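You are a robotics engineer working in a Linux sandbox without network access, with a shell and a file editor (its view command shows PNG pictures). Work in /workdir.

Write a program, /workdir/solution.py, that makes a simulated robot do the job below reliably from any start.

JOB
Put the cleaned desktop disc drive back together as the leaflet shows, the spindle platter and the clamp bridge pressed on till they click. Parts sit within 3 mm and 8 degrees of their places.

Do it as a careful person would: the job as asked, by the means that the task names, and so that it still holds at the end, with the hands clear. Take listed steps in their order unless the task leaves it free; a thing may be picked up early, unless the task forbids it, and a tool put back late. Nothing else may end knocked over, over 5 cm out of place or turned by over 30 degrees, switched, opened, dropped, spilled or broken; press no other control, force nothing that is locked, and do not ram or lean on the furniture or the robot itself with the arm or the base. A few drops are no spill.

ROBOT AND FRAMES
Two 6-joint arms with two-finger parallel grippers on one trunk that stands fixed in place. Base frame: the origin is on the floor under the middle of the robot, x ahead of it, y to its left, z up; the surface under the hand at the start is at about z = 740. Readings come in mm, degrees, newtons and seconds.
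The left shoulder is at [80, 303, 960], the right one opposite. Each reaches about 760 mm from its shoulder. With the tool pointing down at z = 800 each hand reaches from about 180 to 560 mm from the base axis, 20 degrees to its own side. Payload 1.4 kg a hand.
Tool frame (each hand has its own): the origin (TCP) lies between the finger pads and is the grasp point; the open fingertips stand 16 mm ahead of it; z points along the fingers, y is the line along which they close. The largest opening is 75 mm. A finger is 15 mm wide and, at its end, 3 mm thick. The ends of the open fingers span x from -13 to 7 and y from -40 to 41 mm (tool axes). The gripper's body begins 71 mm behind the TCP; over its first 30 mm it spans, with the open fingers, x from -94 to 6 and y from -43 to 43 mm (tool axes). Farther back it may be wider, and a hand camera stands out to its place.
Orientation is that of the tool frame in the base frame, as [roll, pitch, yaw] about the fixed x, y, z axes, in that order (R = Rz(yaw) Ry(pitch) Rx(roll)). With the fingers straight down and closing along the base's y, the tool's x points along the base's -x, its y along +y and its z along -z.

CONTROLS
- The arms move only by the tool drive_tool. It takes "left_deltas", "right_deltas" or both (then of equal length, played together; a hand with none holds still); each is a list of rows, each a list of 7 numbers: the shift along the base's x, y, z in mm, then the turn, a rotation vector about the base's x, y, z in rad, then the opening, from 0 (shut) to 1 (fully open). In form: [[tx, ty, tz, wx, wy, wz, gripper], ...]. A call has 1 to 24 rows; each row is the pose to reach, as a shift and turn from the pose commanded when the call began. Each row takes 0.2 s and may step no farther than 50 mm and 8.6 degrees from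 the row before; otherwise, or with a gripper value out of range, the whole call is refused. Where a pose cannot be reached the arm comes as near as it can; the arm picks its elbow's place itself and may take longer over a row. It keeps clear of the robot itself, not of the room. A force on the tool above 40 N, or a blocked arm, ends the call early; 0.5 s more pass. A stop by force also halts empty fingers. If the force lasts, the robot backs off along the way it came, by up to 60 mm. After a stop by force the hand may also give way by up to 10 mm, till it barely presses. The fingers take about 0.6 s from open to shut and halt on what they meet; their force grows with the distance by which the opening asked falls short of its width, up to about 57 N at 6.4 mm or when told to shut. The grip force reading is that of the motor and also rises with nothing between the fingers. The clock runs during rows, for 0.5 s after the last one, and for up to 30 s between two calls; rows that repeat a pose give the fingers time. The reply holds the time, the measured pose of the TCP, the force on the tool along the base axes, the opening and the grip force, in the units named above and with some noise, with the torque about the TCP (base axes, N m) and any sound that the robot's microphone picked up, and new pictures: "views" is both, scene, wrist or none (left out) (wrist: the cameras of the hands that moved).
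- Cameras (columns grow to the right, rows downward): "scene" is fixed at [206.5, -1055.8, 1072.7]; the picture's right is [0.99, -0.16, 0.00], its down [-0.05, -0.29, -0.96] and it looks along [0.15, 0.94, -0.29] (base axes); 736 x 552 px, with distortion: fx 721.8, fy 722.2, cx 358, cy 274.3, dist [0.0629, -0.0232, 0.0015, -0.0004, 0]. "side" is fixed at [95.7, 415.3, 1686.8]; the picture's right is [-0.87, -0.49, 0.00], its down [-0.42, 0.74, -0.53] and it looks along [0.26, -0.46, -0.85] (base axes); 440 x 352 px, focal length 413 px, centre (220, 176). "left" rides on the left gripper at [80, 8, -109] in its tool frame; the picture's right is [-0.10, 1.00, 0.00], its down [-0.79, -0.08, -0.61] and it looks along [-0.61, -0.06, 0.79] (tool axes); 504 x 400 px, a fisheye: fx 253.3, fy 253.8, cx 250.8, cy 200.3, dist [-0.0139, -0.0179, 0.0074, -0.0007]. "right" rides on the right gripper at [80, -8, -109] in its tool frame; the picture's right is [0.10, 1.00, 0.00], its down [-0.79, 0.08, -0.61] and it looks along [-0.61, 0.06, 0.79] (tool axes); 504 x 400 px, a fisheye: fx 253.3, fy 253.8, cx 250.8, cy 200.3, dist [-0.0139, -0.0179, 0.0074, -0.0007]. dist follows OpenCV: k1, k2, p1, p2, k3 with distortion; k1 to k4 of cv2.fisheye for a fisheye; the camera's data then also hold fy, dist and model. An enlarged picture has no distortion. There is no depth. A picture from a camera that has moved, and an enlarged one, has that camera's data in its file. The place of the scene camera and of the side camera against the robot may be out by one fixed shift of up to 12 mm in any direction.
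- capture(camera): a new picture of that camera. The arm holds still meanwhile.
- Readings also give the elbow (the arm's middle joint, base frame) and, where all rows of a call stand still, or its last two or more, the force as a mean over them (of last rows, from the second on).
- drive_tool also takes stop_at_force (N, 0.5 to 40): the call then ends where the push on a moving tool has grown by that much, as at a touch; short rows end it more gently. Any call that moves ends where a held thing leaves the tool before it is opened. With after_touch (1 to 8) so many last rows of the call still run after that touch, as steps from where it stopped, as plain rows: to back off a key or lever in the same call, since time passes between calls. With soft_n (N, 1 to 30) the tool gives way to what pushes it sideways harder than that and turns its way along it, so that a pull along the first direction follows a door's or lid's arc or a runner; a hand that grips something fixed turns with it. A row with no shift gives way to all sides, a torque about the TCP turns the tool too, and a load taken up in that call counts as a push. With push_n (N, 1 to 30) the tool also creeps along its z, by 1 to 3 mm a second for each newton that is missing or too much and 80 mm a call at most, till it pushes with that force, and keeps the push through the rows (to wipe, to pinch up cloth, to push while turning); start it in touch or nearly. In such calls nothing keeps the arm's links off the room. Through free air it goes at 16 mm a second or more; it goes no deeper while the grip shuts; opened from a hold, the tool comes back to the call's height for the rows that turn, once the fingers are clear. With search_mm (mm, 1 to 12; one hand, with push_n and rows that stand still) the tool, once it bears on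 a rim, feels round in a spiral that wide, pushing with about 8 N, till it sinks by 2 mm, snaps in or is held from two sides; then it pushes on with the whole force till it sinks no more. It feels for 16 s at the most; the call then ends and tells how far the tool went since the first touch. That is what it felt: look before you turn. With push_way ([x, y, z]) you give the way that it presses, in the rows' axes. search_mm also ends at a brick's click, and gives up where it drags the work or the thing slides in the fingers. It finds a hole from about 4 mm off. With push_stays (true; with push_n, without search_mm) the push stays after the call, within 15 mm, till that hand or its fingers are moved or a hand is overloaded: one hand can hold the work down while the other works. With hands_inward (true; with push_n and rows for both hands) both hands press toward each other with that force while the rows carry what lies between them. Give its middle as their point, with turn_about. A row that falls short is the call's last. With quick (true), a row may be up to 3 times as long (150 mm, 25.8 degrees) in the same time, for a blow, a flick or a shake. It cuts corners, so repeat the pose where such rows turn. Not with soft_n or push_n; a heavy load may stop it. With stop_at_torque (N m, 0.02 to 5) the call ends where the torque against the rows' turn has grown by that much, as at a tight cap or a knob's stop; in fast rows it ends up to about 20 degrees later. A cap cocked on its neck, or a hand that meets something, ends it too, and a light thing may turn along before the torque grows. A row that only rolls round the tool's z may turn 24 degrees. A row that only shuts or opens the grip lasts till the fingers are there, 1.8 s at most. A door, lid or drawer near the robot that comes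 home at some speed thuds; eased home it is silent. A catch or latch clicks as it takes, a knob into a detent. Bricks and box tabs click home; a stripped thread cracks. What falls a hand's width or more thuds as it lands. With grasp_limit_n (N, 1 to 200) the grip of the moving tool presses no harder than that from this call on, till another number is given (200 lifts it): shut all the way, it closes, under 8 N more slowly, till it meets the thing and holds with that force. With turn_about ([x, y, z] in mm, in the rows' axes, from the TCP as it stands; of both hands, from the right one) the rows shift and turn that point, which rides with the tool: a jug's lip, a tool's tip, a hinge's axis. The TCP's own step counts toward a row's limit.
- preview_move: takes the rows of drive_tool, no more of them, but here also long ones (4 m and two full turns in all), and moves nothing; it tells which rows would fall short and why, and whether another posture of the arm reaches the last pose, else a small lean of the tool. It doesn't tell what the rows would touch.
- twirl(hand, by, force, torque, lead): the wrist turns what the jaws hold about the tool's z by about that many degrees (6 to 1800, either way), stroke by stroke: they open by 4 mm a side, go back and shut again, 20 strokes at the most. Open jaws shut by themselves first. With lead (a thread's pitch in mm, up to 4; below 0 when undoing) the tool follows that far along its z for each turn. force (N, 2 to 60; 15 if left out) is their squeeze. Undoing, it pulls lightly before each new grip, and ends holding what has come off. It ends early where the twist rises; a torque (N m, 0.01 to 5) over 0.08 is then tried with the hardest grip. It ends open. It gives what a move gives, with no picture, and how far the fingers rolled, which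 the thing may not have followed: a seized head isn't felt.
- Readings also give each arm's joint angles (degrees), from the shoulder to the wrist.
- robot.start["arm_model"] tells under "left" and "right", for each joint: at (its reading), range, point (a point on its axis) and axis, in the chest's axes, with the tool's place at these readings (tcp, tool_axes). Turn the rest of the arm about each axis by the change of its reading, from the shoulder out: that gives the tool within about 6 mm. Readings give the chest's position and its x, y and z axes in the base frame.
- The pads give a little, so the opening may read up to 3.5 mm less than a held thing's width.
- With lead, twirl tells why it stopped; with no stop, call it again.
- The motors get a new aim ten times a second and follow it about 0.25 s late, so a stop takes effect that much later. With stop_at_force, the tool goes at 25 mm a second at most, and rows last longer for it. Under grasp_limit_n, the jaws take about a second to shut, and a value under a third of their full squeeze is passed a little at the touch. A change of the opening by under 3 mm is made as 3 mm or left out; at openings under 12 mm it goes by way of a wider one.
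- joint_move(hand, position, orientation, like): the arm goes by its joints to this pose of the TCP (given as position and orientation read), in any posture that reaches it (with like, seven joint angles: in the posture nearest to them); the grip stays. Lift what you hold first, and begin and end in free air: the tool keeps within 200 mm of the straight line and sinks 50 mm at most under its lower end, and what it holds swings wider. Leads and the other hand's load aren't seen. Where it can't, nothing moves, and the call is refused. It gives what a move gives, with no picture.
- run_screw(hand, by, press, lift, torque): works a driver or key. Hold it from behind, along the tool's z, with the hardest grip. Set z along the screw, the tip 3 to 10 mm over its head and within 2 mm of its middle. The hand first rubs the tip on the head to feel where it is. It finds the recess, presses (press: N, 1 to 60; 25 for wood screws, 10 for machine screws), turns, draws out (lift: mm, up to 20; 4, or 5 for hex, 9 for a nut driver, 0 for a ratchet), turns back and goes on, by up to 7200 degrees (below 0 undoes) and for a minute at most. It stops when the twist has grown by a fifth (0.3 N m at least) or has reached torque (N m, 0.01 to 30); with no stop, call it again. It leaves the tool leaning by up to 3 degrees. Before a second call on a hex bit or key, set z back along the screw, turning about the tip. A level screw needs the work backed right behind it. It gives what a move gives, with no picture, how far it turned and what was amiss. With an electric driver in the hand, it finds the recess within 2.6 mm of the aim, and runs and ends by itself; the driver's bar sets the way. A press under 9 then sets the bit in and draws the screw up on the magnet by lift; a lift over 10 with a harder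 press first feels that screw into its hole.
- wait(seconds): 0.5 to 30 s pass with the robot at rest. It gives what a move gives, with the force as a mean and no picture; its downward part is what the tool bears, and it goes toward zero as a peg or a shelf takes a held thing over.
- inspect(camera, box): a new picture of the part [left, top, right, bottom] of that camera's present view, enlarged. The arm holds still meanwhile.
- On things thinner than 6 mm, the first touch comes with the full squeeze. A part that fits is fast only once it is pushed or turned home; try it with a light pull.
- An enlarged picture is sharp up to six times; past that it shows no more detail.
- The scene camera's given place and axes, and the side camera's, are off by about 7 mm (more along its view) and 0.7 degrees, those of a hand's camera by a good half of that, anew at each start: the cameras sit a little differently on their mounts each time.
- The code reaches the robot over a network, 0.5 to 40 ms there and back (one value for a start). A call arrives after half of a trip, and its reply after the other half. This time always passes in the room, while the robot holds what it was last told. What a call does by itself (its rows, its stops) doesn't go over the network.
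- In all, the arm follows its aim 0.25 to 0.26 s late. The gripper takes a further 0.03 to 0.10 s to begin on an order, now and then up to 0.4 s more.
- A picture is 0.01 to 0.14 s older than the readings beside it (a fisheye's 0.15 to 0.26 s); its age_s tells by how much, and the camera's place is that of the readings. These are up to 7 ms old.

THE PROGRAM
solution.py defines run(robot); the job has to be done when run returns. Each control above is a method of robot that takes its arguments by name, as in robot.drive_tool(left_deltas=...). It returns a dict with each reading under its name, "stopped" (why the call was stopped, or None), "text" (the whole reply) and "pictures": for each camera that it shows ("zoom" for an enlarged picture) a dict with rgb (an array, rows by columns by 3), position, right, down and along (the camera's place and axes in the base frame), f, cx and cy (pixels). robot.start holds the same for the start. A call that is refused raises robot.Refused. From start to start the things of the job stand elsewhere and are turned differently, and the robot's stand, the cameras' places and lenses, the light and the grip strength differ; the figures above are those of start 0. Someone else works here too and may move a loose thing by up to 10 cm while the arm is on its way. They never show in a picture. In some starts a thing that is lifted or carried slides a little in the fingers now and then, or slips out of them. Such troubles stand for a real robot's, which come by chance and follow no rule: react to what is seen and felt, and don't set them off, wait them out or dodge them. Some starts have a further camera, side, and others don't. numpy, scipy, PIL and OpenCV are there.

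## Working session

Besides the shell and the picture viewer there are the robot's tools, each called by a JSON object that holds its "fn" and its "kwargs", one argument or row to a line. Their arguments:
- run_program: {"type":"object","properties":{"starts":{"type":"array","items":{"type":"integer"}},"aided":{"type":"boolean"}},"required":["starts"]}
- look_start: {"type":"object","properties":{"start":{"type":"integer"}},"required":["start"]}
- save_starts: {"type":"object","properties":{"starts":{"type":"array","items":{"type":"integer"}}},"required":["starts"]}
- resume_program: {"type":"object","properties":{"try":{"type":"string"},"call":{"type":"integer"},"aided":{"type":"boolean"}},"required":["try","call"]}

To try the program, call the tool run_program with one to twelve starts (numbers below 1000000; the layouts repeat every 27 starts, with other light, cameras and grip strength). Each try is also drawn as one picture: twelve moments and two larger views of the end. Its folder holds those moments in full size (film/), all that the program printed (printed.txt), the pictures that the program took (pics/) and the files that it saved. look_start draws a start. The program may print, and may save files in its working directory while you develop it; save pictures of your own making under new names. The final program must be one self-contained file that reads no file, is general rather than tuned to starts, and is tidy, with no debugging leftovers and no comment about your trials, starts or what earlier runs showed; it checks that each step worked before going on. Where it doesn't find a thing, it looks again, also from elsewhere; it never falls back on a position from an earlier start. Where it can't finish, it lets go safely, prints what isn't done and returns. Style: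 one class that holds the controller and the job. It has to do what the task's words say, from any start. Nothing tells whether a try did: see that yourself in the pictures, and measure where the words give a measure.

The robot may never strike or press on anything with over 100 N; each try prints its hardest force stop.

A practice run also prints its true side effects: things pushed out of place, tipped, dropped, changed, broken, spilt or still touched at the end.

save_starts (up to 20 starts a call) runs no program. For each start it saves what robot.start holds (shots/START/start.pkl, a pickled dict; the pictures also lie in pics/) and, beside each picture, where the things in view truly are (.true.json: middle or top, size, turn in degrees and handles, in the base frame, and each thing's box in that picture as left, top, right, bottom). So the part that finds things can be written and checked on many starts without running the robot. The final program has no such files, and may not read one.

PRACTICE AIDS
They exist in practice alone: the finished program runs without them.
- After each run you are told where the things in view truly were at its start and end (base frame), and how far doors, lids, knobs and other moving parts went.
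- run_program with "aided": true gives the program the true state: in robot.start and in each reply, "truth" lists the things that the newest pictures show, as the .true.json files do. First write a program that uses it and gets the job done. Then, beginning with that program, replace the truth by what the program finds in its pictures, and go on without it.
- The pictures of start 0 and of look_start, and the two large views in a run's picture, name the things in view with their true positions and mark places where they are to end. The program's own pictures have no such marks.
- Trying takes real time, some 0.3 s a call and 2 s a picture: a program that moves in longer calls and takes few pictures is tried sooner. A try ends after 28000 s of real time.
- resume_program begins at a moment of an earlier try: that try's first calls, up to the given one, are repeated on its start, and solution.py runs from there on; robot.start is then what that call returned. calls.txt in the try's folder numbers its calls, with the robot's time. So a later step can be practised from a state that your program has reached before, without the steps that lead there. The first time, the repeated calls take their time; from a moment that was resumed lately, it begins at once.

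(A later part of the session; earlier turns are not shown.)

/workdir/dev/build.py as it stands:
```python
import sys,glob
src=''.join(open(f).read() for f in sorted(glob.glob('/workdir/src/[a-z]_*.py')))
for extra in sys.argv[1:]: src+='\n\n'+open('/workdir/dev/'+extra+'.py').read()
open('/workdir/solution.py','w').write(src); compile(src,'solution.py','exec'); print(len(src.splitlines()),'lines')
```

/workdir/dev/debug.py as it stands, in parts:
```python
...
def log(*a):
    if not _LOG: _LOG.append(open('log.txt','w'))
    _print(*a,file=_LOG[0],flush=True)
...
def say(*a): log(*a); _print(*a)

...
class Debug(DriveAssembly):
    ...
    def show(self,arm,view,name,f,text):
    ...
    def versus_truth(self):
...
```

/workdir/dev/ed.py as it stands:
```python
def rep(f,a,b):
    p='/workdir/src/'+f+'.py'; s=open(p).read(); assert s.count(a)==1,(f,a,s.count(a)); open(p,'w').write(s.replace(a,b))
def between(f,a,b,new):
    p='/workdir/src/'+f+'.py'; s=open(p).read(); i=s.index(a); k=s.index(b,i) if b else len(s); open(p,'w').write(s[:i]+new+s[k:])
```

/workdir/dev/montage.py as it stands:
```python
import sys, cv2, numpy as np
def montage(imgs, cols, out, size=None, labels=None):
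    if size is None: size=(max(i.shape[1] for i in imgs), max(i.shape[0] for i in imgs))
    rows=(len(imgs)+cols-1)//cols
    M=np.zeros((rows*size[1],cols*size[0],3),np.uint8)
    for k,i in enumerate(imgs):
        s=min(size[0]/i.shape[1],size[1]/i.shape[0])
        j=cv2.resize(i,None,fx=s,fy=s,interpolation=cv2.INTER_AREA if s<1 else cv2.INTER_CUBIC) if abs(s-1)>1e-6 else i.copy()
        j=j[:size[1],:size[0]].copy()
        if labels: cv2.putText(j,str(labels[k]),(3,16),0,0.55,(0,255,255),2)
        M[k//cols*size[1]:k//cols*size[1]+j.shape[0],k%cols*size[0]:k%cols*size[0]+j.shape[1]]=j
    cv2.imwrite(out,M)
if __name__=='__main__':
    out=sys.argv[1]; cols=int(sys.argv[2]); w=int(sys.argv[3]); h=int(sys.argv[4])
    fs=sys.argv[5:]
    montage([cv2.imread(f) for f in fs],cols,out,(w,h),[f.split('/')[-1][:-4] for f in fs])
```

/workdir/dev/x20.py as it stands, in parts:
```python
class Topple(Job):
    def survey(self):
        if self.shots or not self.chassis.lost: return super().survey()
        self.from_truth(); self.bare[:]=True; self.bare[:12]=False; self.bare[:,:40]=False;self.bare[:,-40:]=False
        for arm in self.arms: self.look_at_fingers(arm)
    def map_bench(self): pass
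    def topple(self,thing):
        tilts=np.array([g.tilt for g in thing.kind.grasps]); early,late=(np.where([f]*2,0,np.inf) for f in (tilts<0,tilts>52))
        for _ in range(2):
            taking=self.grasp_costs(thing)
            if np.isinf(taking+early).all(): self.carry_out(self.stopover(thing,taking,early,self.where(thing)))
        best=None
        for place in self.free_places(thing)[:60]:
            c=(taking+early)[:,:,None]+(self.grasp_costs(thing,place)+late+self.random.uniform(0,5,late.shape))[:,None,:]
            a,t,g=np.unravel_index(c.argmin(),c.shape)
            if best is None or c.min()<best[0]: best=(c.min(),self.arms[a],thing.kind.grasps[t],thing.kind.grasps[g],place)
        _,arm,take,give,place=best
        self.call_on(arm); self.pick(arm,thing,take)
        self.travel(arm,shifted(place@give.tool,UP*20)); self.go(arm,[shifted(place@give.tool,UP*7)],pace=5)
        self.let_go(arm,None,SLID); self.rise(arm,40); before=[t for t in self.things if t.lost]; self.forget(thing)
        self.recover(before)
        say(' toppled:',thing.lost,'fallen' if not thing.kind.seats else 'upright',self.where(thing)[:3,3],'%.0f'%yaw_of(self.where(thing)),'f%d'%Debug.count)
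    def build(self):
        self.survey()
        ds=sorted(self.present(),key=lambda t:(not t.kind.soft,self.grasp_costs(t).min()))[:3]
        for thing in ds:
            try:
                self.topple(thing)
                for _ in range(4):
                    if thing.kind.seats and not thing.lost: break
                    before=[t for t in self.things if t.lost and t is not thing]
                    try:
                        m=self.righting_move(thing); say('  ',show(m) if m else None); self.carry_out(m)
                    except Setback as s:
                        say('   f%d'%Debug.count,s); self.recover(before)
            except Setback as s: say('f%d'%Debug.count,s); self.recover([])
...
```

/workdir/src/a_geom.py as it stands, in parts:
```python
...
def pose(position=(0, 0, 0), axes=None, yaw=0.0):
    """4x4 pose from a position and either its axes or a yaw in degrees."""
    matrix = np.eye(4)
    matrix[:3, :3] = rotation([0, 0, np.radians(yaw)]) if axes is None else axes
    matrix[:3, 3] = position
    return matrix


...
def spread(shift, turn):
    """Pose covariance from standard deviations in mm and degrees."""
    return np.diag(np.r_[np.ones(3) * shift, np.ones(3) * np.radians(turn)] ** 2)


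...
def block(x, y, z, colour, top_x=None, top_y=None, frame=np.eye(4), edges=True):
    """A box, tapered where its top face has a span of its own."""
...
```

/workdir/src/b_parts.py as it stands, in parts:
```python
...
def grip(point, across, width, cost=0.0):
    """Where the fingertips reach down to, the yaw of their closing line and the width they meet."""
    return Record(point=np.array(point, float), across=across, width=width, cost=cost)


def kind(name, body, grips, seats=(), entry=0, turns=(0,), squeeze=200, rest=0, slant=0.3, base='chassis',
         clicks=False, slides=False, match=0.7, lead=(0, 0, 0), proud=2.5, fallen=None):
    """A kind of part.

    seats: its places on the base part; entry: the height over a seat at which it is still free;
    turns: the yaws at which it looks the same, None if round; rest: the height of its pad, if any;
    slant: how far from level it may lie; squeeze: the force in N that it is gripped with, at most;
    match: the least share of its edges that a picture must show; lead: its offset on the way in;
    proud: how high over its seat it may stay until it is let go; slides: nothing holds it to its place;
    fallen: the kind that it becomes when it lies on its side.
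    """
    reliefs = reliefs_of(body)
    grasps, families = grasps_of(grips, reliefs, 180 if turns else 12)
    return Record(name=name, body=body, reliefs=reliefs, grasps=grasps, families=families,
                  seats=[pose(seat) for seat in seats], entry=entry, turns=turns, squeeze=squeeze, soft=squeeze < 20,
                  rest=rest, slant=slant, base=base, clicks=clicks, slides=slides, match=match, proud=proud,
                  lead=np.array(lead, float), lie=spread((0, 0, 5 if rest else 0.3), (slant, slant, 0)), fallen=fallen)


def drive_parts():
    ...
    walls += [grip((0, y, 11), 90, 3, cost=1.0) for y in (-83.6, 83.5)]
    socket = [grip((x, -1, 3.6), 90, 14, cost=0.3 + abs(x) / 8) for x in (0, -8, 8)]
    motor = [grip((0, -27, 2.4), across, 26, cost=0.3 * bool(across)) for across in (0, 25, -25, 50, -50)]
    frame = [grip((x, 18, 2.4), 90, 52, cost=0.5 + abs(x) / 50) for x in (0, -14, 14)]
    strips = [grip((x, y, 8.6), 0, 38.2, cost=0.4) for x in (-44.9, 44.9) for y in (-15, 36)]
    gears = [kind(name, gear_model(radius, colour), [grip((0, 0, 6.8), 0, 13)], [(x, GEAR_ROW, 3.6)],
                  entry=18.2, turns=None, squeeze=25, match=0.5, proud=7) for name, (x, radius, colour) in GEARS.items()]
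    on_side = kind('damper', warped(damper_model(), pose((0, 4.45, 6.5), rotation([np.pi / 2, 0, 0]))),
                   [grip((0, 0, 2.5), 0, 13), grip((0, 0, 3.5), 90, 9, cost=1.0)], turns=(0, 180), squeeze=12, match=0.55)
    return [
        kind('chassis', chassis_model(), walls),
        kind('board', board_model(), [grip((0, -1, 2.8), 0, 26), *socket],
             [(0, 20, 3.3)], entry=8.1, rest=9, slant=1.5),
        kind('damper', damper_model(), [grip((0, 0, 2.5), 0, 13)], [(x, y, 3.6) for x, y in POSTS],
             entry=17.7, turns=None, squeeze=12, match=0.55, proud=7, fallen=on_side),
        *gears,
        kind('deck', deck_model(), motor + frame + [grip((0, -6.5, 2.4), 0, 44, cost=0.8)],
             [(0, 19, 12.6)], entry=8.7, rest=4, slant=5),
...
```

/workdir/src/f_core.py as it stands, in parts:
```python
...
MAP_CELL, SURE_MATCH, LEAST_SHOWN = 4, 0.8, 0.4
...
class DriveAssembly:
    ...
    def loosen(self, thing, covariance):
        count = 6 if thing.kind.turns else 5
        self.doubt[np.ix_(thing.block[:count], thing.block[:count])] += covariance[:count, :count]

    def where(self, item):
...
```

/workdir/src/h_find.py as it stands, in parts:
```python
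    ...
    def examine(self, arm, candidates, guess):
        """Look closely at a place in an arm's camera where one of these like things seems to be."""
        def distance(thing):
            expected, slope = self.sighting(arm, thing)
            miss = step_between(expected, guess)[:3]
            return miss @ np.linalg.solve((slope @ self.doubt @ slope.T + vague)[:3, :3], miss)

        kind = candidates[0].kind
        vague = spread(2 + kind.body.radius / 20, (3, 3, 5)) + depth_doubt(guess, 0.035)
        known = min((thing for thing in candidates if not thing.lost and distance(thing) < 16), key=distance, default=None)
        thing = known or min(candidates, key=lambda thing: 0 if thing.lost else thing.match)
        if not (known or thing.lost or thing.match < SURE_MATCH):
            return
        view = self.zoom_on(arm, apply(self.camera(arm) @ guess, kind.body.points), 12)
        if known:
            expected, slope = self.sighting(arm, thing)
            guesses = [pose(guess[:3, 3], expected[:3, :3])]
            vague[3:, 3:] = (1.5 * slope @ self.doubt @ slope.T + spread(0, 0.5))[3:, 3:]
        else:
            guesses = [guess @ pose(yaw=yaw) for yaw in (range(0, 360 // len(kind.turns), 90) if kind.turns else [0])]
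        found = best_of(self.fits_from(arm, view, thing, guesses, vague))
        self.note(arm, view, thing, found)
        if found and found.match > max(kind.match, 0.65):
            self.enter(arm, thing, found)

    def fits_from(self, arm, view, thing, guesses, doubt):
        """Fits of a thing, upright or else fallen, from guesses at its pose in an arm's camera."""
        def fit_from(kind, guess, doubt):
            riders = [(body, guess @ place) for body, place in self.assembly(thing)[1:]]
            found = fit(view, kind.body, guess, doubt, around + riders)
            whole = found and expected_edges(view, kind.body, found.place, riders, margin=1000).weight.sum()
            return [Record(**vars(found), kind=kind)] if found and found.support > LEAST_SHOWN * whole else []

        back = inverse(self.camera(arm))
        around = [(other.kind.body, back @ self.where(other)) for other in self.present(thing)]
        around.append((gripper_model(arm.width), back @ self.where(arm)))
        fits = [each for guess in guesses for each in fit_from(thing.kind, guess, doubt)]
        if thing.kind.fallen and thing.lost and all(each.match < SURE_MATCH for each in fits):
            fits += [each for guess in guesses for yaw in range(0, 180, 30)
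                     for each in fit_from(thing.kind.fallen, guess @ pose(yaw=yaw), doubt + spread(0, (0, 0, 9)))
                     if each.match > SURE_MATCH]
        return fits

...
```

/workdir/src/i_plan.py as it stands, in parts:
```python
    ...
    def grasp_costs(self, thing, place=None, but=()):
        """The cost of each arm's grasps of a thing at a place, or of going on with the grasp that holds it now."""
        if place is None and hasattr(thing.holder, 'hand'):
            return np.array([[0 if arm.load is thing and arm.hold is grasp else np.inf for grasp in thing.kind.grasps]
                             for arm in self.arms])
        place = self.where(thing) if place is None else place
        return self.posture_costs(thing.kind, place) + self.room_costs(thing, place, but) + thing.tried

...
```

{"fn": "run_program", "kwargs": {
  "starts": [2,5,7,13],
  "aided": true
}}

```text
start 2: the program ran to its end; ended at 265 s after 171 calls; force stops 0; side effects: none; picture: runs/047_start2/film.png
truly, at the start (base frame, mm): drive chassis middle [517.0, -28.0, 762.0], turned -1.0 degrees; controller board middle [618.0, -300.0, 753.0], turned -82.0 degrees; rubber damper middle [290.0, -219.0, 744.0], turned 95.0 degrees; rubber damper middle [444.0, -290.0, 744.0], turned 43.0 degrees; rubber damper middle [357.0, -270.0, 744.0], turned -159.0 degrees; rubber damper middle [655.0, -246.0, 744.0], turned -172.0 degrees; motor deck middle [316.0, -34.0, 748.0], turned 83.0 degrees; laser pickup middle [399.0, -201.0, 745.0], turned -74.0 degrees; large gear middle [329.0, -453.0, 747.0], turned 16.0 degrees; small gear middle [493.0, -321.0, 747.0], turned -143.0 degrees; medium gear middle [468.0, -159.0, 747.0], turned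 115.0 degrees; disc loader middle [465.0, 193.0, 756.0], turned -80.0 degrees; clamp disc middle [310.0, 60.0, 746.0], turned -104.0 degrees; spindle platter middle [532.0, -467.0, 745.0], turned -29.0 degrees; clamp bridge middle [481.0, 372.0, 753.0], turned -13.0 degrees; antistatic pad middle [543.0, -185.0, 745.0], turned -90.0 degrees
truly, at the end (base frame, mm): drive chassis middle [517.0, -28.0, 762.0], turned -1.0 degrees; controller board middle [618.0, -300.0, 753.0], turned -82.0 degrees; rubber damper middle [486.0, -352.0, 744.0], turned 51.0 degrees; rubber damper middle [491.0, -395.0, 744.0], turned 121.0 degrees; rubber damper middle [415.0, -44.0, 744.0], turned 19.0 degrees; rubber damper middle [655.0, -246.0, 744.0], turned -172.0 degrees; motor deck middle [316.0, -34.0, 748.0], turned 83.0 degrees; laser pickup middle [399.0, -201.0, 745.0], turned -74.0 degrees; large gear middle [329.0, -453.0, 747.0], turned 16.0 degrees; small gear middle [493.0, -321.0, 747.0], turned -143.0 degrees; medium gear middle [468.0, -159.0, 747.0], turned 115.0 degrees; disc loader middle [465.0, 193.0, 756.0], turned -80.0 degrees; clamp disc middle [310.0, 60.0, 746.0], turned -104.0 degrees; spindle platter middle [532.0, -467.0, 745.0], turned -29.0 degrees; clamp bridge middle [481.0, 372.0, 753.0], turned -13.0 degrees; antistatic pad middle [543.0, -185.0, 745.0], turned -90.0 degrees
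truly, parts that move: flat return box lid flap turns from 90 (shut) to 0 (open) degrees: 0 at the start, 0 to 0 on the way, 0 at the end
 toppled: False fallen [ 502.  -434.   740.1] 71 f11
   damper* R10 w13 >(434,-440,80) [2.4]
   damper*/46 R-10 w13 >(488,-396,-100) [0.8]
 toppled: False fallen [ 489.5 -283.4  740. ] 83 f34
   damper*/46 R-10 w13 >(542,-198,-80) [2.8]
   f49 the damper was not gripped well
   damper*/46 R-10 w13 >(488,-352,-100) [1.8]
 toppled: False fallen [ 488.1 -437.3  740. ] 62 f69
   damper* R0 w13 >(434,-418,80) [2.3]
   damper*/46 R-10 w13 >(416,-44,-59) [0.8]
moves 6 real 288 cpu 61

start 5: the program ran to its end; ended at 245 s after 158 calls; force stops 0; side effects: none; picture: runs/047_start5/film.png
truly, at the start (base frame, mm): drive chassis middle [486.0, 135.0, 762.0], turned 94.0 degrees; controller board middle [498.0, -215.0, 753.0], turned -90.0 degrees; rubber damper middle [428.0, -235.0, 744.0], turned 154.0 degrees; rubber damper middle [391.0, 14.0, 744.0], turned -122.0 degrees; rubber damper middle [243.0, 182.0, 744.0], turned -2.0 degrees; rubber damper middle [299.0, 97.0, 744.0], turned 73.0 degrees; motor deck middle [503.0, -107.0, 758.0], turned -24.0 degrees; laser pickup middle [496.0, -349.0, 745.0], turned 13.0 degrees; large gear middle [391.0, -335.0, 747.0], turned -100.0 degrees; small gear middle [246.0, -79.0, 747.0], turned -91.0 degrees; medium gear middle [333.0, -211.0, 747.0], turned 144.0 degrees; disc loader middle [421.0, 304.0, 756.0], turned -96.0 degrees; clamp disc middle [337.0, -10.0, 746.0], turned 15.0 degrees; spindle platter middle [277.0, -26.0, 745.0], turned 143.0 degrees; clamp bridge middle [403.0, 475.0, 753.0], turned -24.0 degrees; antistatic pad middle [527.0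, -85.0, 745.0], turned -101.0 degrees
truly, at the end (base frame, mm): drive chassis middle [486.0, 135.0, 762.0], turned 94.0 degrees; controller board middle [498.0, -215.0, 753.0], turned -90.0 degrees; rubber damper middle [452.0, -349.0, 744.0], turned -26.0 degrees; rubber damper middle [560.0, 325.0, 744.0], turned 97.0 degrees; rubber damper middle [243.0, 182.0, 744.0], turned -2.0 degrees; rubber damper middle [432.0, -24.0, 746.0], turned 63.0 degrees; motor deck middle [503.0, -107.0, 758.0], turned -24.0 degrees; laser pickup middle [496.0, -349.0, 745.0], turned 13.0 degrees; large gear middle [391.0, -335.0, 747.0], turned -100.0 degrees; small gear middle [246.0, -79.0, 747.0], turned -91.0 degrees; medium gear middle [333.0, -211.0, 747.0], turned 144.0 degrees; disc loader middle [421.0, 304.0, 756.0], turned -96.0 degrees; clamp disc middle [337.0, -10.0, 746.0], turned 15.0 degrees; spindle platter middle [277.0, -26.0, 745.0], turned 143.0 degrees; clamp bridge middle [403.0, 475.0, 753.0], turned -24.0 degrees; antistatic pad middle [498.0, -215.0, 744.0], turned -90.0 degrees
truly, parts that move: flat return box lid flap turns from 90 (shut) to 0 (open) degrees: 0 at the start, 0 to 0 on the way, 0 at the end
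 toppled: False upright [431.5 -23.4 745.7] 64 f10
 toppled: False fallen [418.5  -5.9 740. ] 122 f17
   damper* R0 w9 >(362,22,80) [3.7]
   damper*/46 L-10 w13 >(560,242,80) [0.8]
   f33 the damper was not gripped well
   damper*/46 L-10 w13 >(560,330,100) [1.0]
 toppled: False fallen [ 571.1 -164.2  740. ] 116 f45
   damper* R20 w13 >(434,-198,80) [2.8]
   damper*/46 R-10 w13 >(452,-352,-100) [0.8]
moves 5 real 240 cpu 24

start 7: the program ran to its end; ended at 424 s after 197 calls; force stops 0; side effects: dd damper0 on the floor; picture: runs/047_start7/film.png
truly, at the start (base frame, mm): drive chassis middle [532.0, -9.0, 762.0], turned 171.0 degrees; controller board middle [414.0, -244.0, 753.0], turned -61.0 degrees; rubber damper middle [293.0, -141.0, 744.0], turned 59.0 degrees; rubber damper middle [435.0, -447.0, 744.0], turned -11.0 degrees; rubber damper middle [271.0, -98.0, 744.0], turned -87.0 degrees; rubber damper middle [640.0, -333.0, 744.0], turned 50.0 degrees; motor deck middle [405.0, -358.0, 748.0], turned -166.0 degrees; laser pickup middle [309.0, -371.0, 745.0], turned 3.0 degrees; large gear middle [400.0, -19.0, 747.0], turned -33.0 degrees; small gear middle [384.0, -75.0, 747.0], turned 21.0 degrees; medium gear middle [315.0, -89.0, 747.0], turned -166.0 degrees; disc loader middle [425.0, 204.0, 756.0], turned -78.0 degrees; clamp disc middle [274.0, 215.0, 746.0], turned 46.0 degrees; spindle platter middle [463.0, -148.0, 745.0], turned -101.0 degrees; clamp bridge middle [603.0, 351.0, 753.0], turned -6.0 degrees; antistatic pad middle [429.0, 205.0, 747.0], turned -78.0 degrees
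truly, at the end (base frame, mm): drive chassis middle [532.0, -9.0, 762.0], turned 171.0 degrees; controller board middle [414.0, -244.0, 753.0], turned -61.0 degrees; rubber damper middle [507.0, -397.0, 744.0], turned 151.0 degrees; rubber damper middle [472.0, -277.0, 746.0], turned -109.0 degrees; rubber damper middle [640.0, -333.0, 744.0], turned 50.0 degrees; motor deck middle [405.0, -358.0, 748.0], turned -166.0 degrees; laser pickup middle [320.0, -295.0, 745.0], turned 6.0 degrees; large gear middle [400.0, -19.0, 747.0], turned -33.0 degrees; small gear middle [384.0, -75.0, 747.0], turned 21.0 degrees; medium gear middle [315.0, -89.0, 747.0], turned -166.0 degrees; disc loader middle [425.0, 204.0, 756.0], turned -78.0 degrees; clamp disc middle [274.0, 215.0, 746.0], turned 46.0 degrees; spindle platter middle [463.0, -148.0, 745.0], turned -101.0 degrees; clamp bridge middle [603.0, 351.0, 753.0], turned -6.0 degrees; antistatic pad middle [414.0, -244.0, 744.0], turned -61.0 degrees; antistatic pad middle [543.0, -185.0, 745.0], turned -90.0 degrees
truly, parts that move: flat return box lid flap turns from 90 (shut) to 0 (open) degrees: 0 at the start, 0 to 0 on the way, 0 at the end
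 toppled: False fallen [ 503.9 -268.5  740. ] 95 f9
   damper* R0 w13 >(380,-198,119) [2.6]
   damper*/46 R-10 w13 >(506,-396,-100) [0.8]
 toppled: False fallen [345.7  18.8 740. ] -9 f27
   damper*/46 L-10 w13 >(434,506,-59) [0.9]
   f34 the damper is not where it should be
 toppled: False fallen [ 470.8 -280.4  742.8] 72 f45
   damper*/46 R-10 w13 >(416,-66,-59) [0.9]
   f49 the damper was not gripped well
   damper* R0 w9 >(470,-286,59) [3.7]
   f53 the damper was not gripped well
   damper*/46 R-10 w13 >(578,-352,-100) [1.0]
   f57 the damper was not gripped well
   damper* R0 w9 >(470,-308,-19) [3.9]
   f61 the damper was not gripped well
moves 7 real 553 cpu 232

start 13: the program ran to its end; ended at 175 s after 133 calls; force stops 0; side effects: none; picture: runs/047_start13/film.png
truly, at the start (base frame, mm): drive chassis middle [654.0, -20.0, 762.0], turned -169.0 degrees; controller board middle [622.0, -357.0, 753.0], turned -100.0 degrees; rubber damper middle [569.0, -245.0, 744.0], turned -177.0 degrees; rubber damper middle [527.0, -352.0, 744.0], turned -81.0 degrees; rubber damper middle [487.0, -406.0, 744.0], turned 27.0 degrees; rubber damper middle [510.0, -486.0, 744.0], turned 112.0 degrees; motor deck middle [480.0, -208.0, 748.0], turned 168.0 degrees; laser pickup middle [556.0, -403.0, 745.0], turned 77.0 degrees; large gear middle [467.0, -98.0, 747.0], turned -60.0 degrees; small gear middle [574.0, -203.0, 747.0], turned -32.0 degrees; medium gear middle [605.0, -434.0, 747.0], turned -103.0 degrees; disc loader middle [435.0, 61.0, 746.0], turned 170.0 degrees; clamp disc middle [465.0, 241.0, 746.0], turned 128.0 degrees; spindle platter middle [395.0, -424.0, 745.0], turned 59.0 degrees; clamp bridge middle [513.0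, 314.0, 753.0], turned 5.0 degrees; antistatic pad middle [643.0, -235.0, 745.0], turned -90.0 degrees
truly, at the end (base frame, mm): drive chassis middle [654.0, -20.0, 762.0], turned -169.0 degrees; controller board middle [622.0, -357.0, 753.0], turned -100.0 degrees; rubber damper middle [569.0, -245.0, 744.0], turned -177.0 degrees; rubber damper middle [540.0, -113.0, 744.0], turned -135.0 degrees; rubber damper middle [505.0, -132.0, 746.0], turned 74.0 degrees; rubber damper middle [519.0, -47.0, 744.0], turned 41.0 degrees; motor deck middle [480.0, -208.0, 748.0], turned 168.0 degrees; laser pickup middle [556.0, -403.0, 745.0], turned 77.0 degrees; large gear middle [467.0, -98.0, 747.0], turned -60.0 degrees; small gear middle [574.0, -203.0, 747.0], turned -32.0 degrees; medium gear middle [605.0, -434.0, 747.0], turned -103.0 degrees; disc loader middle [435.0, 61.0, 746.0], turned 170.0 degrees; clamp disc middle [465.0, 241.0, 746.0], turned 128.0 degrees; spindle platter middle [395.0, -424.0, 745.0], turned 59.0 degrees; clamp bridge middle [513.0, 314.0, 753.0], turned 5.0 degrees; antistatic pad middle [593.0, 150.0, 747.0], turned -90.0 degrees
truly, parts that move: flat return box lid flap turns from 90 (shut) to 0 (open) degrees: 0 at the start, 0 to 0 on the way, 0 at the end
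 toppled: False upright [ 508.3 -485.5  740. ] 4 f10
 toppled: False fallen [ 417.1 -483.5  740. ] 84 f17
   damper*/46 R-10 w13 >(542,-22,119) [0.8]
   f32 the damper was not gripped well
   damper*/46 R-10 w13 >(542,-110,-59) [0.9]
 toppled: False fallen [ 447.8 -505.3  740. ] 55 f50
   damper*/46 R-10 w13 >(524,-44,119) [1.3]
moves 4 real 164 cpu 19
```

```bash
cd /workdir && for s in 5 13; do echo "--- $s"; head -50 runs/047_start$s/log.txt | cut -c1-125; done; echo --- 7; sed -n 38,100p runs/047_start7/log.txt | cut -c1-125
```

```text
--- 5
   f001 l fingers m=0.98 n=122 s=1.8 [ 3.9 -0.6  4.6] [-0.4 -0.1 -0.4]
   f002 r fingers m=0.98 n=112 s=1.7 [-1.1 -2.3  5.8] [-0.2 -0.1  0.5]
   f003 l damper m=0.95 n=129 s=0.7 [-2.7  1.9  1.4] [ 0.6  1.4 -0.5]
   f004 l damper m=0.94 n=194 s=0.6 [-0.5 -0.  -0.1] [-0.1  0.2 -0.1]
  shut w 7.7 F 34.5
  shut w 10.1 F 9.5
   f005 l damper m=0.75 n=169 s=1.8 [ 0.4 -0.6  2.9] [-3.7  1.6 -3. ]
   f006 l damper m=0.83 n=166 s=2.6 [-0.1  0.   1. ] [-0.1 -0.3  0.8]
  picked w 10.1 F 9.3 [ 0.2 -0.1  2.1] [-0.1 -0.4 -1.2]
   f007 r damper spot s=1.1 m=0.94 n=107 at [393.5  10.5 739.3]
   f008 r damper spot s=172.6 m=0.42 n=113 at [438.9 -22.1 726.4]
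   f009 r damper spot s=0.3 m=0.93 n=34 at [ 427.2 -236.6  738.9]
   f010 r damper spot NEW m=0.73 n=46 at [430.8 -23.5 747.2]
 toppled: False upright [431.5 -23.4 745.7] 64 f10
   f011 r damper m=0.94 n=173 s=1.1 [0.7 0.1 2.9] [ 0.5 -0.4 -0.1]
   f012 r damper m=0.94 n=197 s=0.5 [ 0.2 -0.   0.7] [ 0.1 -0.2 -0. ]
  shut w 10.3 F 8.9
   f013 r damper m=0.84 n=176 s=1.2 [0.3 0.8 4.4] [0.1 0.1 0.4]
   f014 r damper m=0.78 n=175 s=0.6 [0.7 1.2 3.5] [-0.5  0.4  0.1]
  picked w 10.3 F 8.3 [-0.5 -0.8 -0.8] [ 0.1 -0.1  0.1]
   f015 l damper spot NEW* m=0.81 n=116 at [418.8  -6.2 738.7]
   f016 l damper spot s=3.9 m=0.49 n=111 at [431.  -22.7 754.3]
   f017 l damper spot s=0.4 m=0.99 n=40 at [ 430.6 -235.3  741.4]
 toppled: False fallen [418.5  -5.9 740. ] 122 f17
   damper* R0 w9 >(362,22,80) [3.7]
== damper* R0 w9 >(362,22,80) [3.7] t=87 real 83 call 48
   f018 r damper m=0.90 n=144 s=1.9 [1.5 2.4 0.2] [-1.5 -0.   0. ]
   f019 r damper m=0.74 n=114 s=2.1 [-0.2 -0.7  0.5] [-1.6 -0.  -0.1]
  shut w 7.3 F 13.0
   f020 r damper m=0.83 n=93 s=1.4 [-0.9  0.9 -0.9] [-1.2  2.5 -0.4]
   f021 r damper m=0.75 n=87 s=1.1 [ 0.5  0.1 -1.3] [ 1.  -0.3 -0.1]
  picked w 7.3 F 12.7 [ 0.1 -0.1 -0.2] [-0.2 -0.4  0. ]
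   f022 r damper m=0.83 n=84 s=2.1 [ 2.1  0.4 -4. ] [ 0.9  0.6 -0.1]
  bear 1 [0.0, 1.8, 0.9] [-0.3  0.3  0.1]
   f023 r damper m=0.84 n=120 s=1.5 [-1.   0.4  1.7] [ 1.  -0.1  1.8]
   damper*/46 L-10 w13 >(560,242,80) [0.8]
== damper*/46 L-10 w13 >(560,242,80) [0.8] t=118 real 110 call 67
   f024 l damper m=0.84 n=163 s=2.0 [ 0.   0.5 -2.1] [ 0.7  0.  -1.8]
   f025 l damper m=0.84 n=185 s=1.5 [-0.3  0.4 -0.4] [ 0.3 -0.  -0.9]
  shut w 10.8 F 15.4
   f026 l damper m=0.61 n=149 s=3.4 [-1.3  1.4 -3. ] [ 4.3  1.1 -8. ]
   f027 l damper m=0.53 n=154 s=4.9 [-0.4  0.7  1.5] [ 4.8  1.2 -5.3]
   f028 l damper m=0.52 n=157 s=2.8 [-0.3 -0.   0.5] [ 0.7 -0.1 -3.8]
   f029 l damper m=0.48 n=132 s=5.1 [-0.2 -1.8  1.6] [-15.3  -1.3  -3.8] REJECT
   f030 l damper m=0.53 n=160 s=3.9 [-0.3  0.6  1.6] [ 2.8  0.1 -3.8] REJECT
   f031 l damper m=0.52 n=149 s=6.1 [ 1.  -0.3 -1.2] [ 2.4  0.1 -3.1] REJECT
   f032 l damper m=0.54 n=155 s=2.5 [-0.6  0.1 -0.4] [ 2.9  2.5 -5.8] REJECT
   f033 l damper m=0.88 n=159 s=2.9 [0.9 1.2 3.4] [ -0.5  -4.9 -13.3]
   f33 the damper was not gripped well
   damper*/46 L-10 w13 >(560,330,100) [1.0]
--- 13
   f001 l fingers m=0.96 n=120 s=1.3 [ 1.2  0.1 -3.9] [-0.4 -0.  -0.3]
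   f002 r fingers m=0.99 n=113 s=1.7 [-6.5  1.6  2.7] [ 0.1 -0.2  0.2]
   f003 r damper m=0.94 n=127 s=1.2 [ 3.6 -4.9 -2. ] [-1.6 -4.  -0.4]
   f004 r damper m=0.93 n=194 s=0.5 [-0.1 -0.4  0.5] [-0.3 -0.1  0.4]
  shut w 10.2 F 20.6
   f005 r damper m=0.69 n=152 s=3.5 [ 1.3 -0.   2.7] [-6.8 -4.9  3.1]
   f006 r damper m=0.68 n=147 s=4.0 [ 0.9 -1.3 -0.2] [-9.9 -4.9  0.9]
  SLID damper [ 0.7 -0.7 -0.2] [-5.1 -3.9  0.8]
  picked w 10.2 F 20.2 [ 1.4  0.2 -0.6] [-5.9 -4.5  3.7]
   f007 r damper spot s=28.9 m=0.51 n=115 at [ 517.2 -124.6  722.9]
   f008 r damper spot s=1.8 m=0.97 n=85 at [ 567.2 -240.   739.7]
   f009 r damper spot s=1.3 m=0.97 n=39 at [ 525.7 -350.3  739. ]
   f010 r damper spot NEW m=0.98 n=25 at [ 508.3 -484.9  740.4]
 toppled: False upright [ 508.3 -485.5  740. ] 4 f10
   f011 r damper m=0.94 n=172 s=0.7 [ 0.5  1.6 -0. ] [-0.1  0.  -0.1]
   f012 r damper m=0.94 n=193 s=0.4 [-0.   0.1 -0.6] [ 0.   0.1 -0. ]
  shut w 9.9 F 12.7
   f013 r damper m=0.90 n=165 s=1.3 [-0.1 -0.4  3. ] [ 0.4 -0.5  0.4]
   f014 r damper m=0.88 n=165 s=0.4 [-0.9 -0.4  2.4] [ 0.4 -0.6  0.5]
  picked w 9.9 F 12.4 [ 0.9  0.2 -0.5] [ 0.  0. -0.]
   f015 r damper spot NEW* m=0.87 n=121 at [ 415.1 -483.6  740.5]
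   f016 r damper spot s=1.1 m=0.96 n=46 at [ 565.6 -244.9  739.3]
   f017 r damper spot s=228.3 m=0.51 n=31 at [ 491.8 -157.1  755.9]
 toppled: False fallen [ 417.1 -483.5  740. ] 84 f17
   damper*/46 R-10 w13 >(542,-22,119) [0.8]
== damper*/46 R-10 w13 >(542,-22,119) [0.8] t=61 real 66 call 43
   f018 r damper m=0.86 n=160 s=1.8 [-0.6  3.1  0.6] [ 0.7  0.  -0.2]
   f019 r damper m=0.86 n=180 s=1.3 [-0.7  0.6 -0.1] [ 0.5 -0.   0.1]
  shut w 10.2 F 19.7
   f020 r damper m=0.50 n=137 s=3.6 [ 0.6 -1.1 -8.6] [ 5.9 -1.3  0.9]
   f021 r damper m=0.46 n=164 s=1.8 [-0.4  1.6 -0.5] [ 0.7  0.1 -1.2]
   f022 r damper m=0.46 n=129 s=5.9 [-0.3 -2.3  0.9] [-20.    0.1   1.2] REJECT
   f023 r damper m=0.51 n=151 s=4.5 [-0.4  0.2  2.3] [-13.1  -0.1   1.1] REJECT
   f024 r damper m=0.48 n=136 s=5.0 [ 0.1  1.4 -4.6] [12.9 -1.9 -0.4] REJECT
   f025 r damper m=0.45 n=128 s=7.7 [ 0.5  0.8 -7.4] [20.7 -2.1 -0.7] REJECT
   f026 r damper m=0.50 n=159 s=4.4 [ 0.4 -0.4 -1.3] [ 6.  -0.5  5. ]
   f027 r damper m=0.43 n=137 s=4.8 [ 0.1 -1.5 -1.2] [ 0.3 -0.3  0.4]
   f028 r damper m=0.43 n=136 s=9.4 [ 0.3 -5.4  0.6] [-29.5  -0.2  -0.7] REJECT
   f029 r damper m=0.47 n=140 s=4.7 [-0.7 -2.1  2. ] [-11.2   0.1  -1.6] REJECT
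   f030 r damper m=0.48 n=142 s=5.4 [-0.  -0.2 -3.2] [13.7 -2.1 -0.1] REJECT
   f031 r damper m=0.47 n=145 s=5.5 [-0.4 -3.2 -6. ] [ 2.8 -0.9  1.9] REJECT
   f032 r damper m=0.84 n=171 s=3.6 [1.3 2.  3.8] [ 1.3 -5.3 16.9]
   f32 the damper was not gripped well
   damper*/46 R-10 w13 >(542,-110,-59) [0.9]
== damper*/46 R-10 w13 >(542,-110,-59) [0.9] t=81 real 83 call 59
   f033 r damper m=0.84 n=162 s=1.5 [ 0.   1.  -0.2] [ 0.  -0.4  0.1]
   f034 r damper m=0.83 n=179 s=0.8 [-0.   0.3 -0.5] [ 0.1 -0.5 -0.1]
  shut w 9.5 F 13.3
   f035 r damper m=0.77 n=159 s=0.7 [-1.1  0.9  2.3] [-0.9  1.4 -0.5]
   f036 r damper m=0.78 n=162 s=1.5 [-0.3  1.4  3.6] [-1.1 -1.1 -0.6]
--- 7
   f024 r damper m=0.83 n=166 s=1.1 [0.8 0.3 0.6] [ 1.6 -0.6  0.6]
   f025 r damper m=0.77 n=169 s=0.4 [0.  0.1 0.1] [ 1.  -0.5  0.6]
  picked w 8.9 F 17.6 [ 0.9 -0.7  0.4] [0.2 0.1 0.2]
   f026 l damper spot NEW* m=0.93 n=98 at [347.5   7.3 741.5]
   f027 l damper spot s=2.4 m=0.99 n=53 at [ 276.8 -113.2  742. ]
 toppled: False fallen [345.7  18.8 740. ] -9 f27
   damper*/46 L-10 w13 >(434,506,-59) [0.9]
== damper*/46 L-10 w13 >(434,506,-59) [0.9] t=141 real 153 call 79
   f028 l damper m=0.92 n=165 s=1.1 [-0.6 -1.1 -1.8] [ 0.4  0.1 -1. ]
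   f029 l damper m=0.86 n=191 s=2.1 [ 0.5  1.5 -0.4] [0.2 0.1 0.1]
  shut w 9.1 F 17.1
   f030 l damper m=0.72 n=178 s=1.7 [0.4 2.8 5.6] [-2.2  1.   1.6]
   f031 l damper m=0.79 n=168 s=2.0 [0.2 1.1 3.3] [ 0.5  0.1 -0.6]
  picked w 9.1 F 17.2 [-0.   0.7  0.3] [-0.2  0.5  0.8]
   f032 l damper m=0.70 n=166 s=1.0 [0.2 1.  2.8] [-0.4  0.1 -2.3]
  bear 1 [-0.6, -0.4, 3.9] [ 0.6 -0.8  0.4]
   ! None ['heard: thud, thud']
   f033 l damper m=0.04 n=134 s=3.4 [-7.4  0.3 -8. ] [ 1.7  1.5 -0.7] REJECT
   f034 l damper m=0.04 n=100 s=2.7 [-4.9  3.6 -9.4] [ 1.8  1.4 -0.6] REJECT
   f34 the damper is not where it should be
   f035 l damper spot NEW m=0.40 n=41 at [480.6 512.  748.3]
   f036 l damper spot NEW m=0.53 n=42 at [495.9 532.1 744. ]
   f037 l damper spot NEW m=0.61 n=43 at [434.1 553.  740.8]
   f038 l damper spot NEW m=0.98 n=29 at [262.6 -89.6 732.2]
   f039 r damper m=0.94 n=174 s=1.0 [-1.9  1.8  0.3] [ 0.1  0.4 -0.2]
   f040 r damper m=0.94 n=201 s=0.8 [-0.1 -0.6 -0.2] [-0.1  0.3  0. ]
  shut w 9.1 F 15.7
   f041 r damper m=0.80 n=171 s=1.3 [-0.6 -2.3  2.4] [-0.4  0.8  1.4]
   f042 r damper m=0.78 n=173 s=0.9 [-0.6 -0.6  1.8] [-0.5 -0.1  1.3]
  picked w 9.1 F 16.1 [-0.3 -0.4  1.1] [0.2 0.1 0.4]
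   f043 r damper spot s=48.4 m=0.36 n=115 at [ 474.  -282.2  732.1]
   f044 r damper spot s=0.6 m=0.98 n=87 at [ 508.  -398.8  740.1]
   f045 r damper spot NEW* m=0.95 n=41 at [ 470.5 -280.4  743.8]
 toppled: False fallen [ 470.8 -280.4  742.8] 72 f45
   damper*/46 R-10 w13 >(416,-66,-59) [0.9]
== damper*/46 R-10 w13 >(416,-66,-59) [0.9] t=316 real 460 call 135
   f046 r damper m=0.84 n=160 s=2.4 [ 0.3  1.6 -3.6] [2.8 0.1 0. ]
   f047 r damper m=0.85 n=145 s=1.1 [-0.2  0.4 -0.8] [ 0.4  0.2 -0.1]
  shut w 9.4 F 12.4
   f048 r damper m=0.73 n=159 s=1.8 [1.5 0.3 2.8] [ 0.3 -4.7 -1.4]
   f049 r damper m=0.83 n=162 s=1.0 [0.6 1.5 1.9] [-0.5 -3.6 -0.1]
   f49 the damper was not gripped well
   damper* R0 w9 >(470,-286,59) [3.7]
== damper* R0 w9 >(470,-286,59) [3.7] t=368 real 498 call 154
   f050 r damper m=0.75 n=125 s=3.0 [-2.6 -0.8  4.4] [1.5 3.5 0.9]
   f051 r damper m=0.77 n=130 s=1.4 [-0.4 -0.3 -0.8] [ 0.4 -0.   0.8]
  shut w 6.5 F 24.4
   f052 r damper m=0.83 n=92 s=2.4 [ 3.7 -0.4 -1.6] [-0.5 -2.7 -0.4]
   f053 r damper m=0.72 n=113 s=2.0 [-1.8 -1.2  5.8] [-0.1 -3.1 -0.3]
   f53 the damper was not gripped well
   damper*/46 R-10 w13 >(578,-352,-100) [1.0]
== damper*/46 R-10 w13 >(578,-352,-100) [1.0] t=384 real 515 call 166
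   f054 r damper m=0.83 n=160 s=3.1 [ 3.5  1.5 -6.8] [-0.4  0.5 -0.4]
   f055 r damper m=0.86 n=160 s=1.6 [ 1.2  0.  -1.4] [-0.2  0.1 -0.2]
  shut w 9.1 F 15.1
   f056 r damper m=0.75 n=160 s=1.0 [0.5 1.7 4.6] [-1.7  0.6 -0.1]
   f057 r damper m=0.73 n=165 s=0.9 [1.2 0.5 1. ] [ 0.3 -3.8  0.2]
   f57 the damper was not gripped well
   damper* R0 w9 >(470,-308,-19) [3.9]
== damper* R0 w9 >(470,-308,-19) [3.9] t=408 real 539 call 185
   f058 r damper m=0.76 n=129 s=1.7 [-1.6 -0.7  2.7] [ 1.  -0.4 -0.1]
   f059 r damper m=0.83 n=126 s=1.4 [ 0.2 -0.3 -1.9] [-0.5  0.1 -0.1]
  shut w 6.2 F 26.9
```

```bash
cd /workdir && python3 dev/montage.py view/a.png 4 340 340 runs/047_start5/f008_*.jpg runs/047_start13/f007_*.jpg runs/047_start7/f043_*.jpg runs/047_start5/f015_*.jpg runs/047_start5/f025_*.jpg runs/047_start5/f026_*.jpg runs/047_start13/f021_*.jpg runs/047_start7/f033_*.jpg
```

```text
(no output)
```

View /workdir/view/a.png

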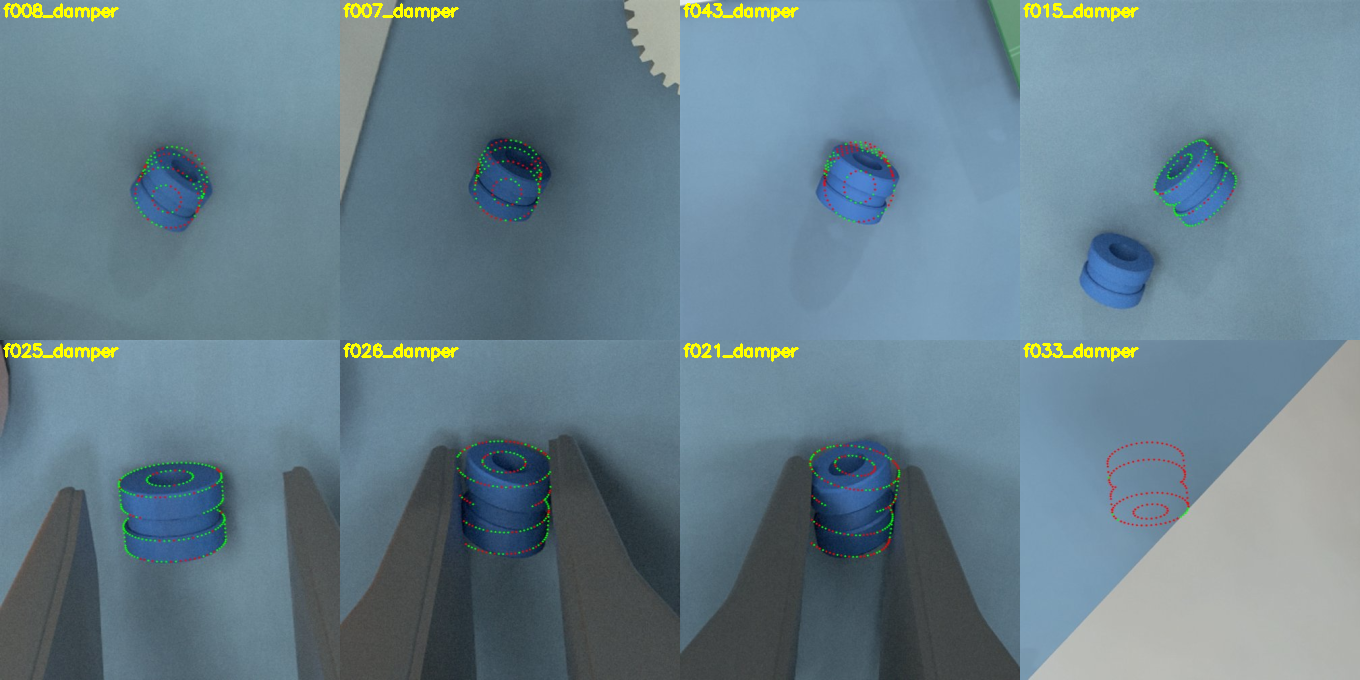

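```bash
cd /workdir && export OMP_NUM_THREADS=1 OPENBLAS_NUM_THREADS=1 && cat > /tmp/e2.py <<'E'
exec(open('/workdir/dev/ed.py').read())
rep('h_find','''            fits += [each for guess in guesses for yaw in range(0, 180, 30)
                     for each in fit_from(thing.kind.fallen, guess @ pose(yaw=yaw), doubt + spread(0, (0, 0, 9)))
                     if each.match > SURE_MATCH]
''','''            fits += [each for guess in guesses for yaw in range(0, 180, 30)
                     for each in fit_from(thing.kind.fallen, guess @ pose(yaw=yaw), doubt + spread(0, (0, 0, 9)))]
''')
rep('h_find','key=lambda thing: 0 if thing.lost else thing.match)','key=lambda thing: -1 if thing.lost else thing.match)')
rep('f_core','''        count = 6 if thing.kind.turns else 5
        self.doubt[np.ix_(thing.block[:count], thing.block[:count])] += covariance[:count, :count]
''','''        """Add to the doubt about a thing's pose, apart from a spin that would not show."""
        shows = np.r_[1, 1, 1, 1 - thing.kind.spin]
        self.doubt[np.ix_(thing.block, thing.block)] += covariance * np.outer(shows, shows)
''')
rep('b_parts','proud=2.5, fallen=None):','proud=2.5, spin=(0, 0, 0), fallen=None):')
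rep('b_parts','''    fallen: the kind that it becomes when it lies on its side.
''','''    spin: the axis about which it is round, if not the upright one; fallen: its kind when it lies on its side.
''')
rep('b_parts','''                  lead=np.array(lead, float), lie=spread((0, 0, 5 if rest else 0.3), (slant, slant, 0)), fallen=fallen)''','''                  lead=np.array(lead, float), lie=spread((0, 0, 5 if rest else 0.3), (slant, slant, 0)),
                  spin=np.array(spin if turns else (0, 0, 1)), fallen=fallen)''')
rep('b_parts',"grip((0, 0, 3.5), 90, 9, cost=1.0)], turns=(0, 180), squeeze=12, match=0.55)","grip((0, 0, 3.5), 90, 9, cost=1.0)],\n                   turns=(0, 180), squeeze=12, match=0.55, spin=(0, 1, 0))")
E
python3 /tmp/e2.py
python3 - <<'E'
s=open('/workdir/dev/x20.py').read()
i=s.index('    def survey'); k=s.index('    def topple')
s=s[:i]+s[k:]
s=s.replace("key=lambda t:(not t.kind.soft,self.grasp_costs(t).min()))[:3]","key=lambda t:(not t.kind.soft,self.grasp_costs(t).min()))[:2]")
s=s.replace("    def build(self):\n        self.survey()\n","    def build(self):\n        self.survey(); say('lost',[t.kind.name for t in self.things if t.lost],'off',self.versus_truth())\n")
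s=s.replace("say('  ',show(m) if m else None)","log('  ',show(m) if m else None)")
open('/workdir/dev/x20.py','w').write(s)
E
python3 dev/build.py debug x9 x20
```

```text
2205 lines
```

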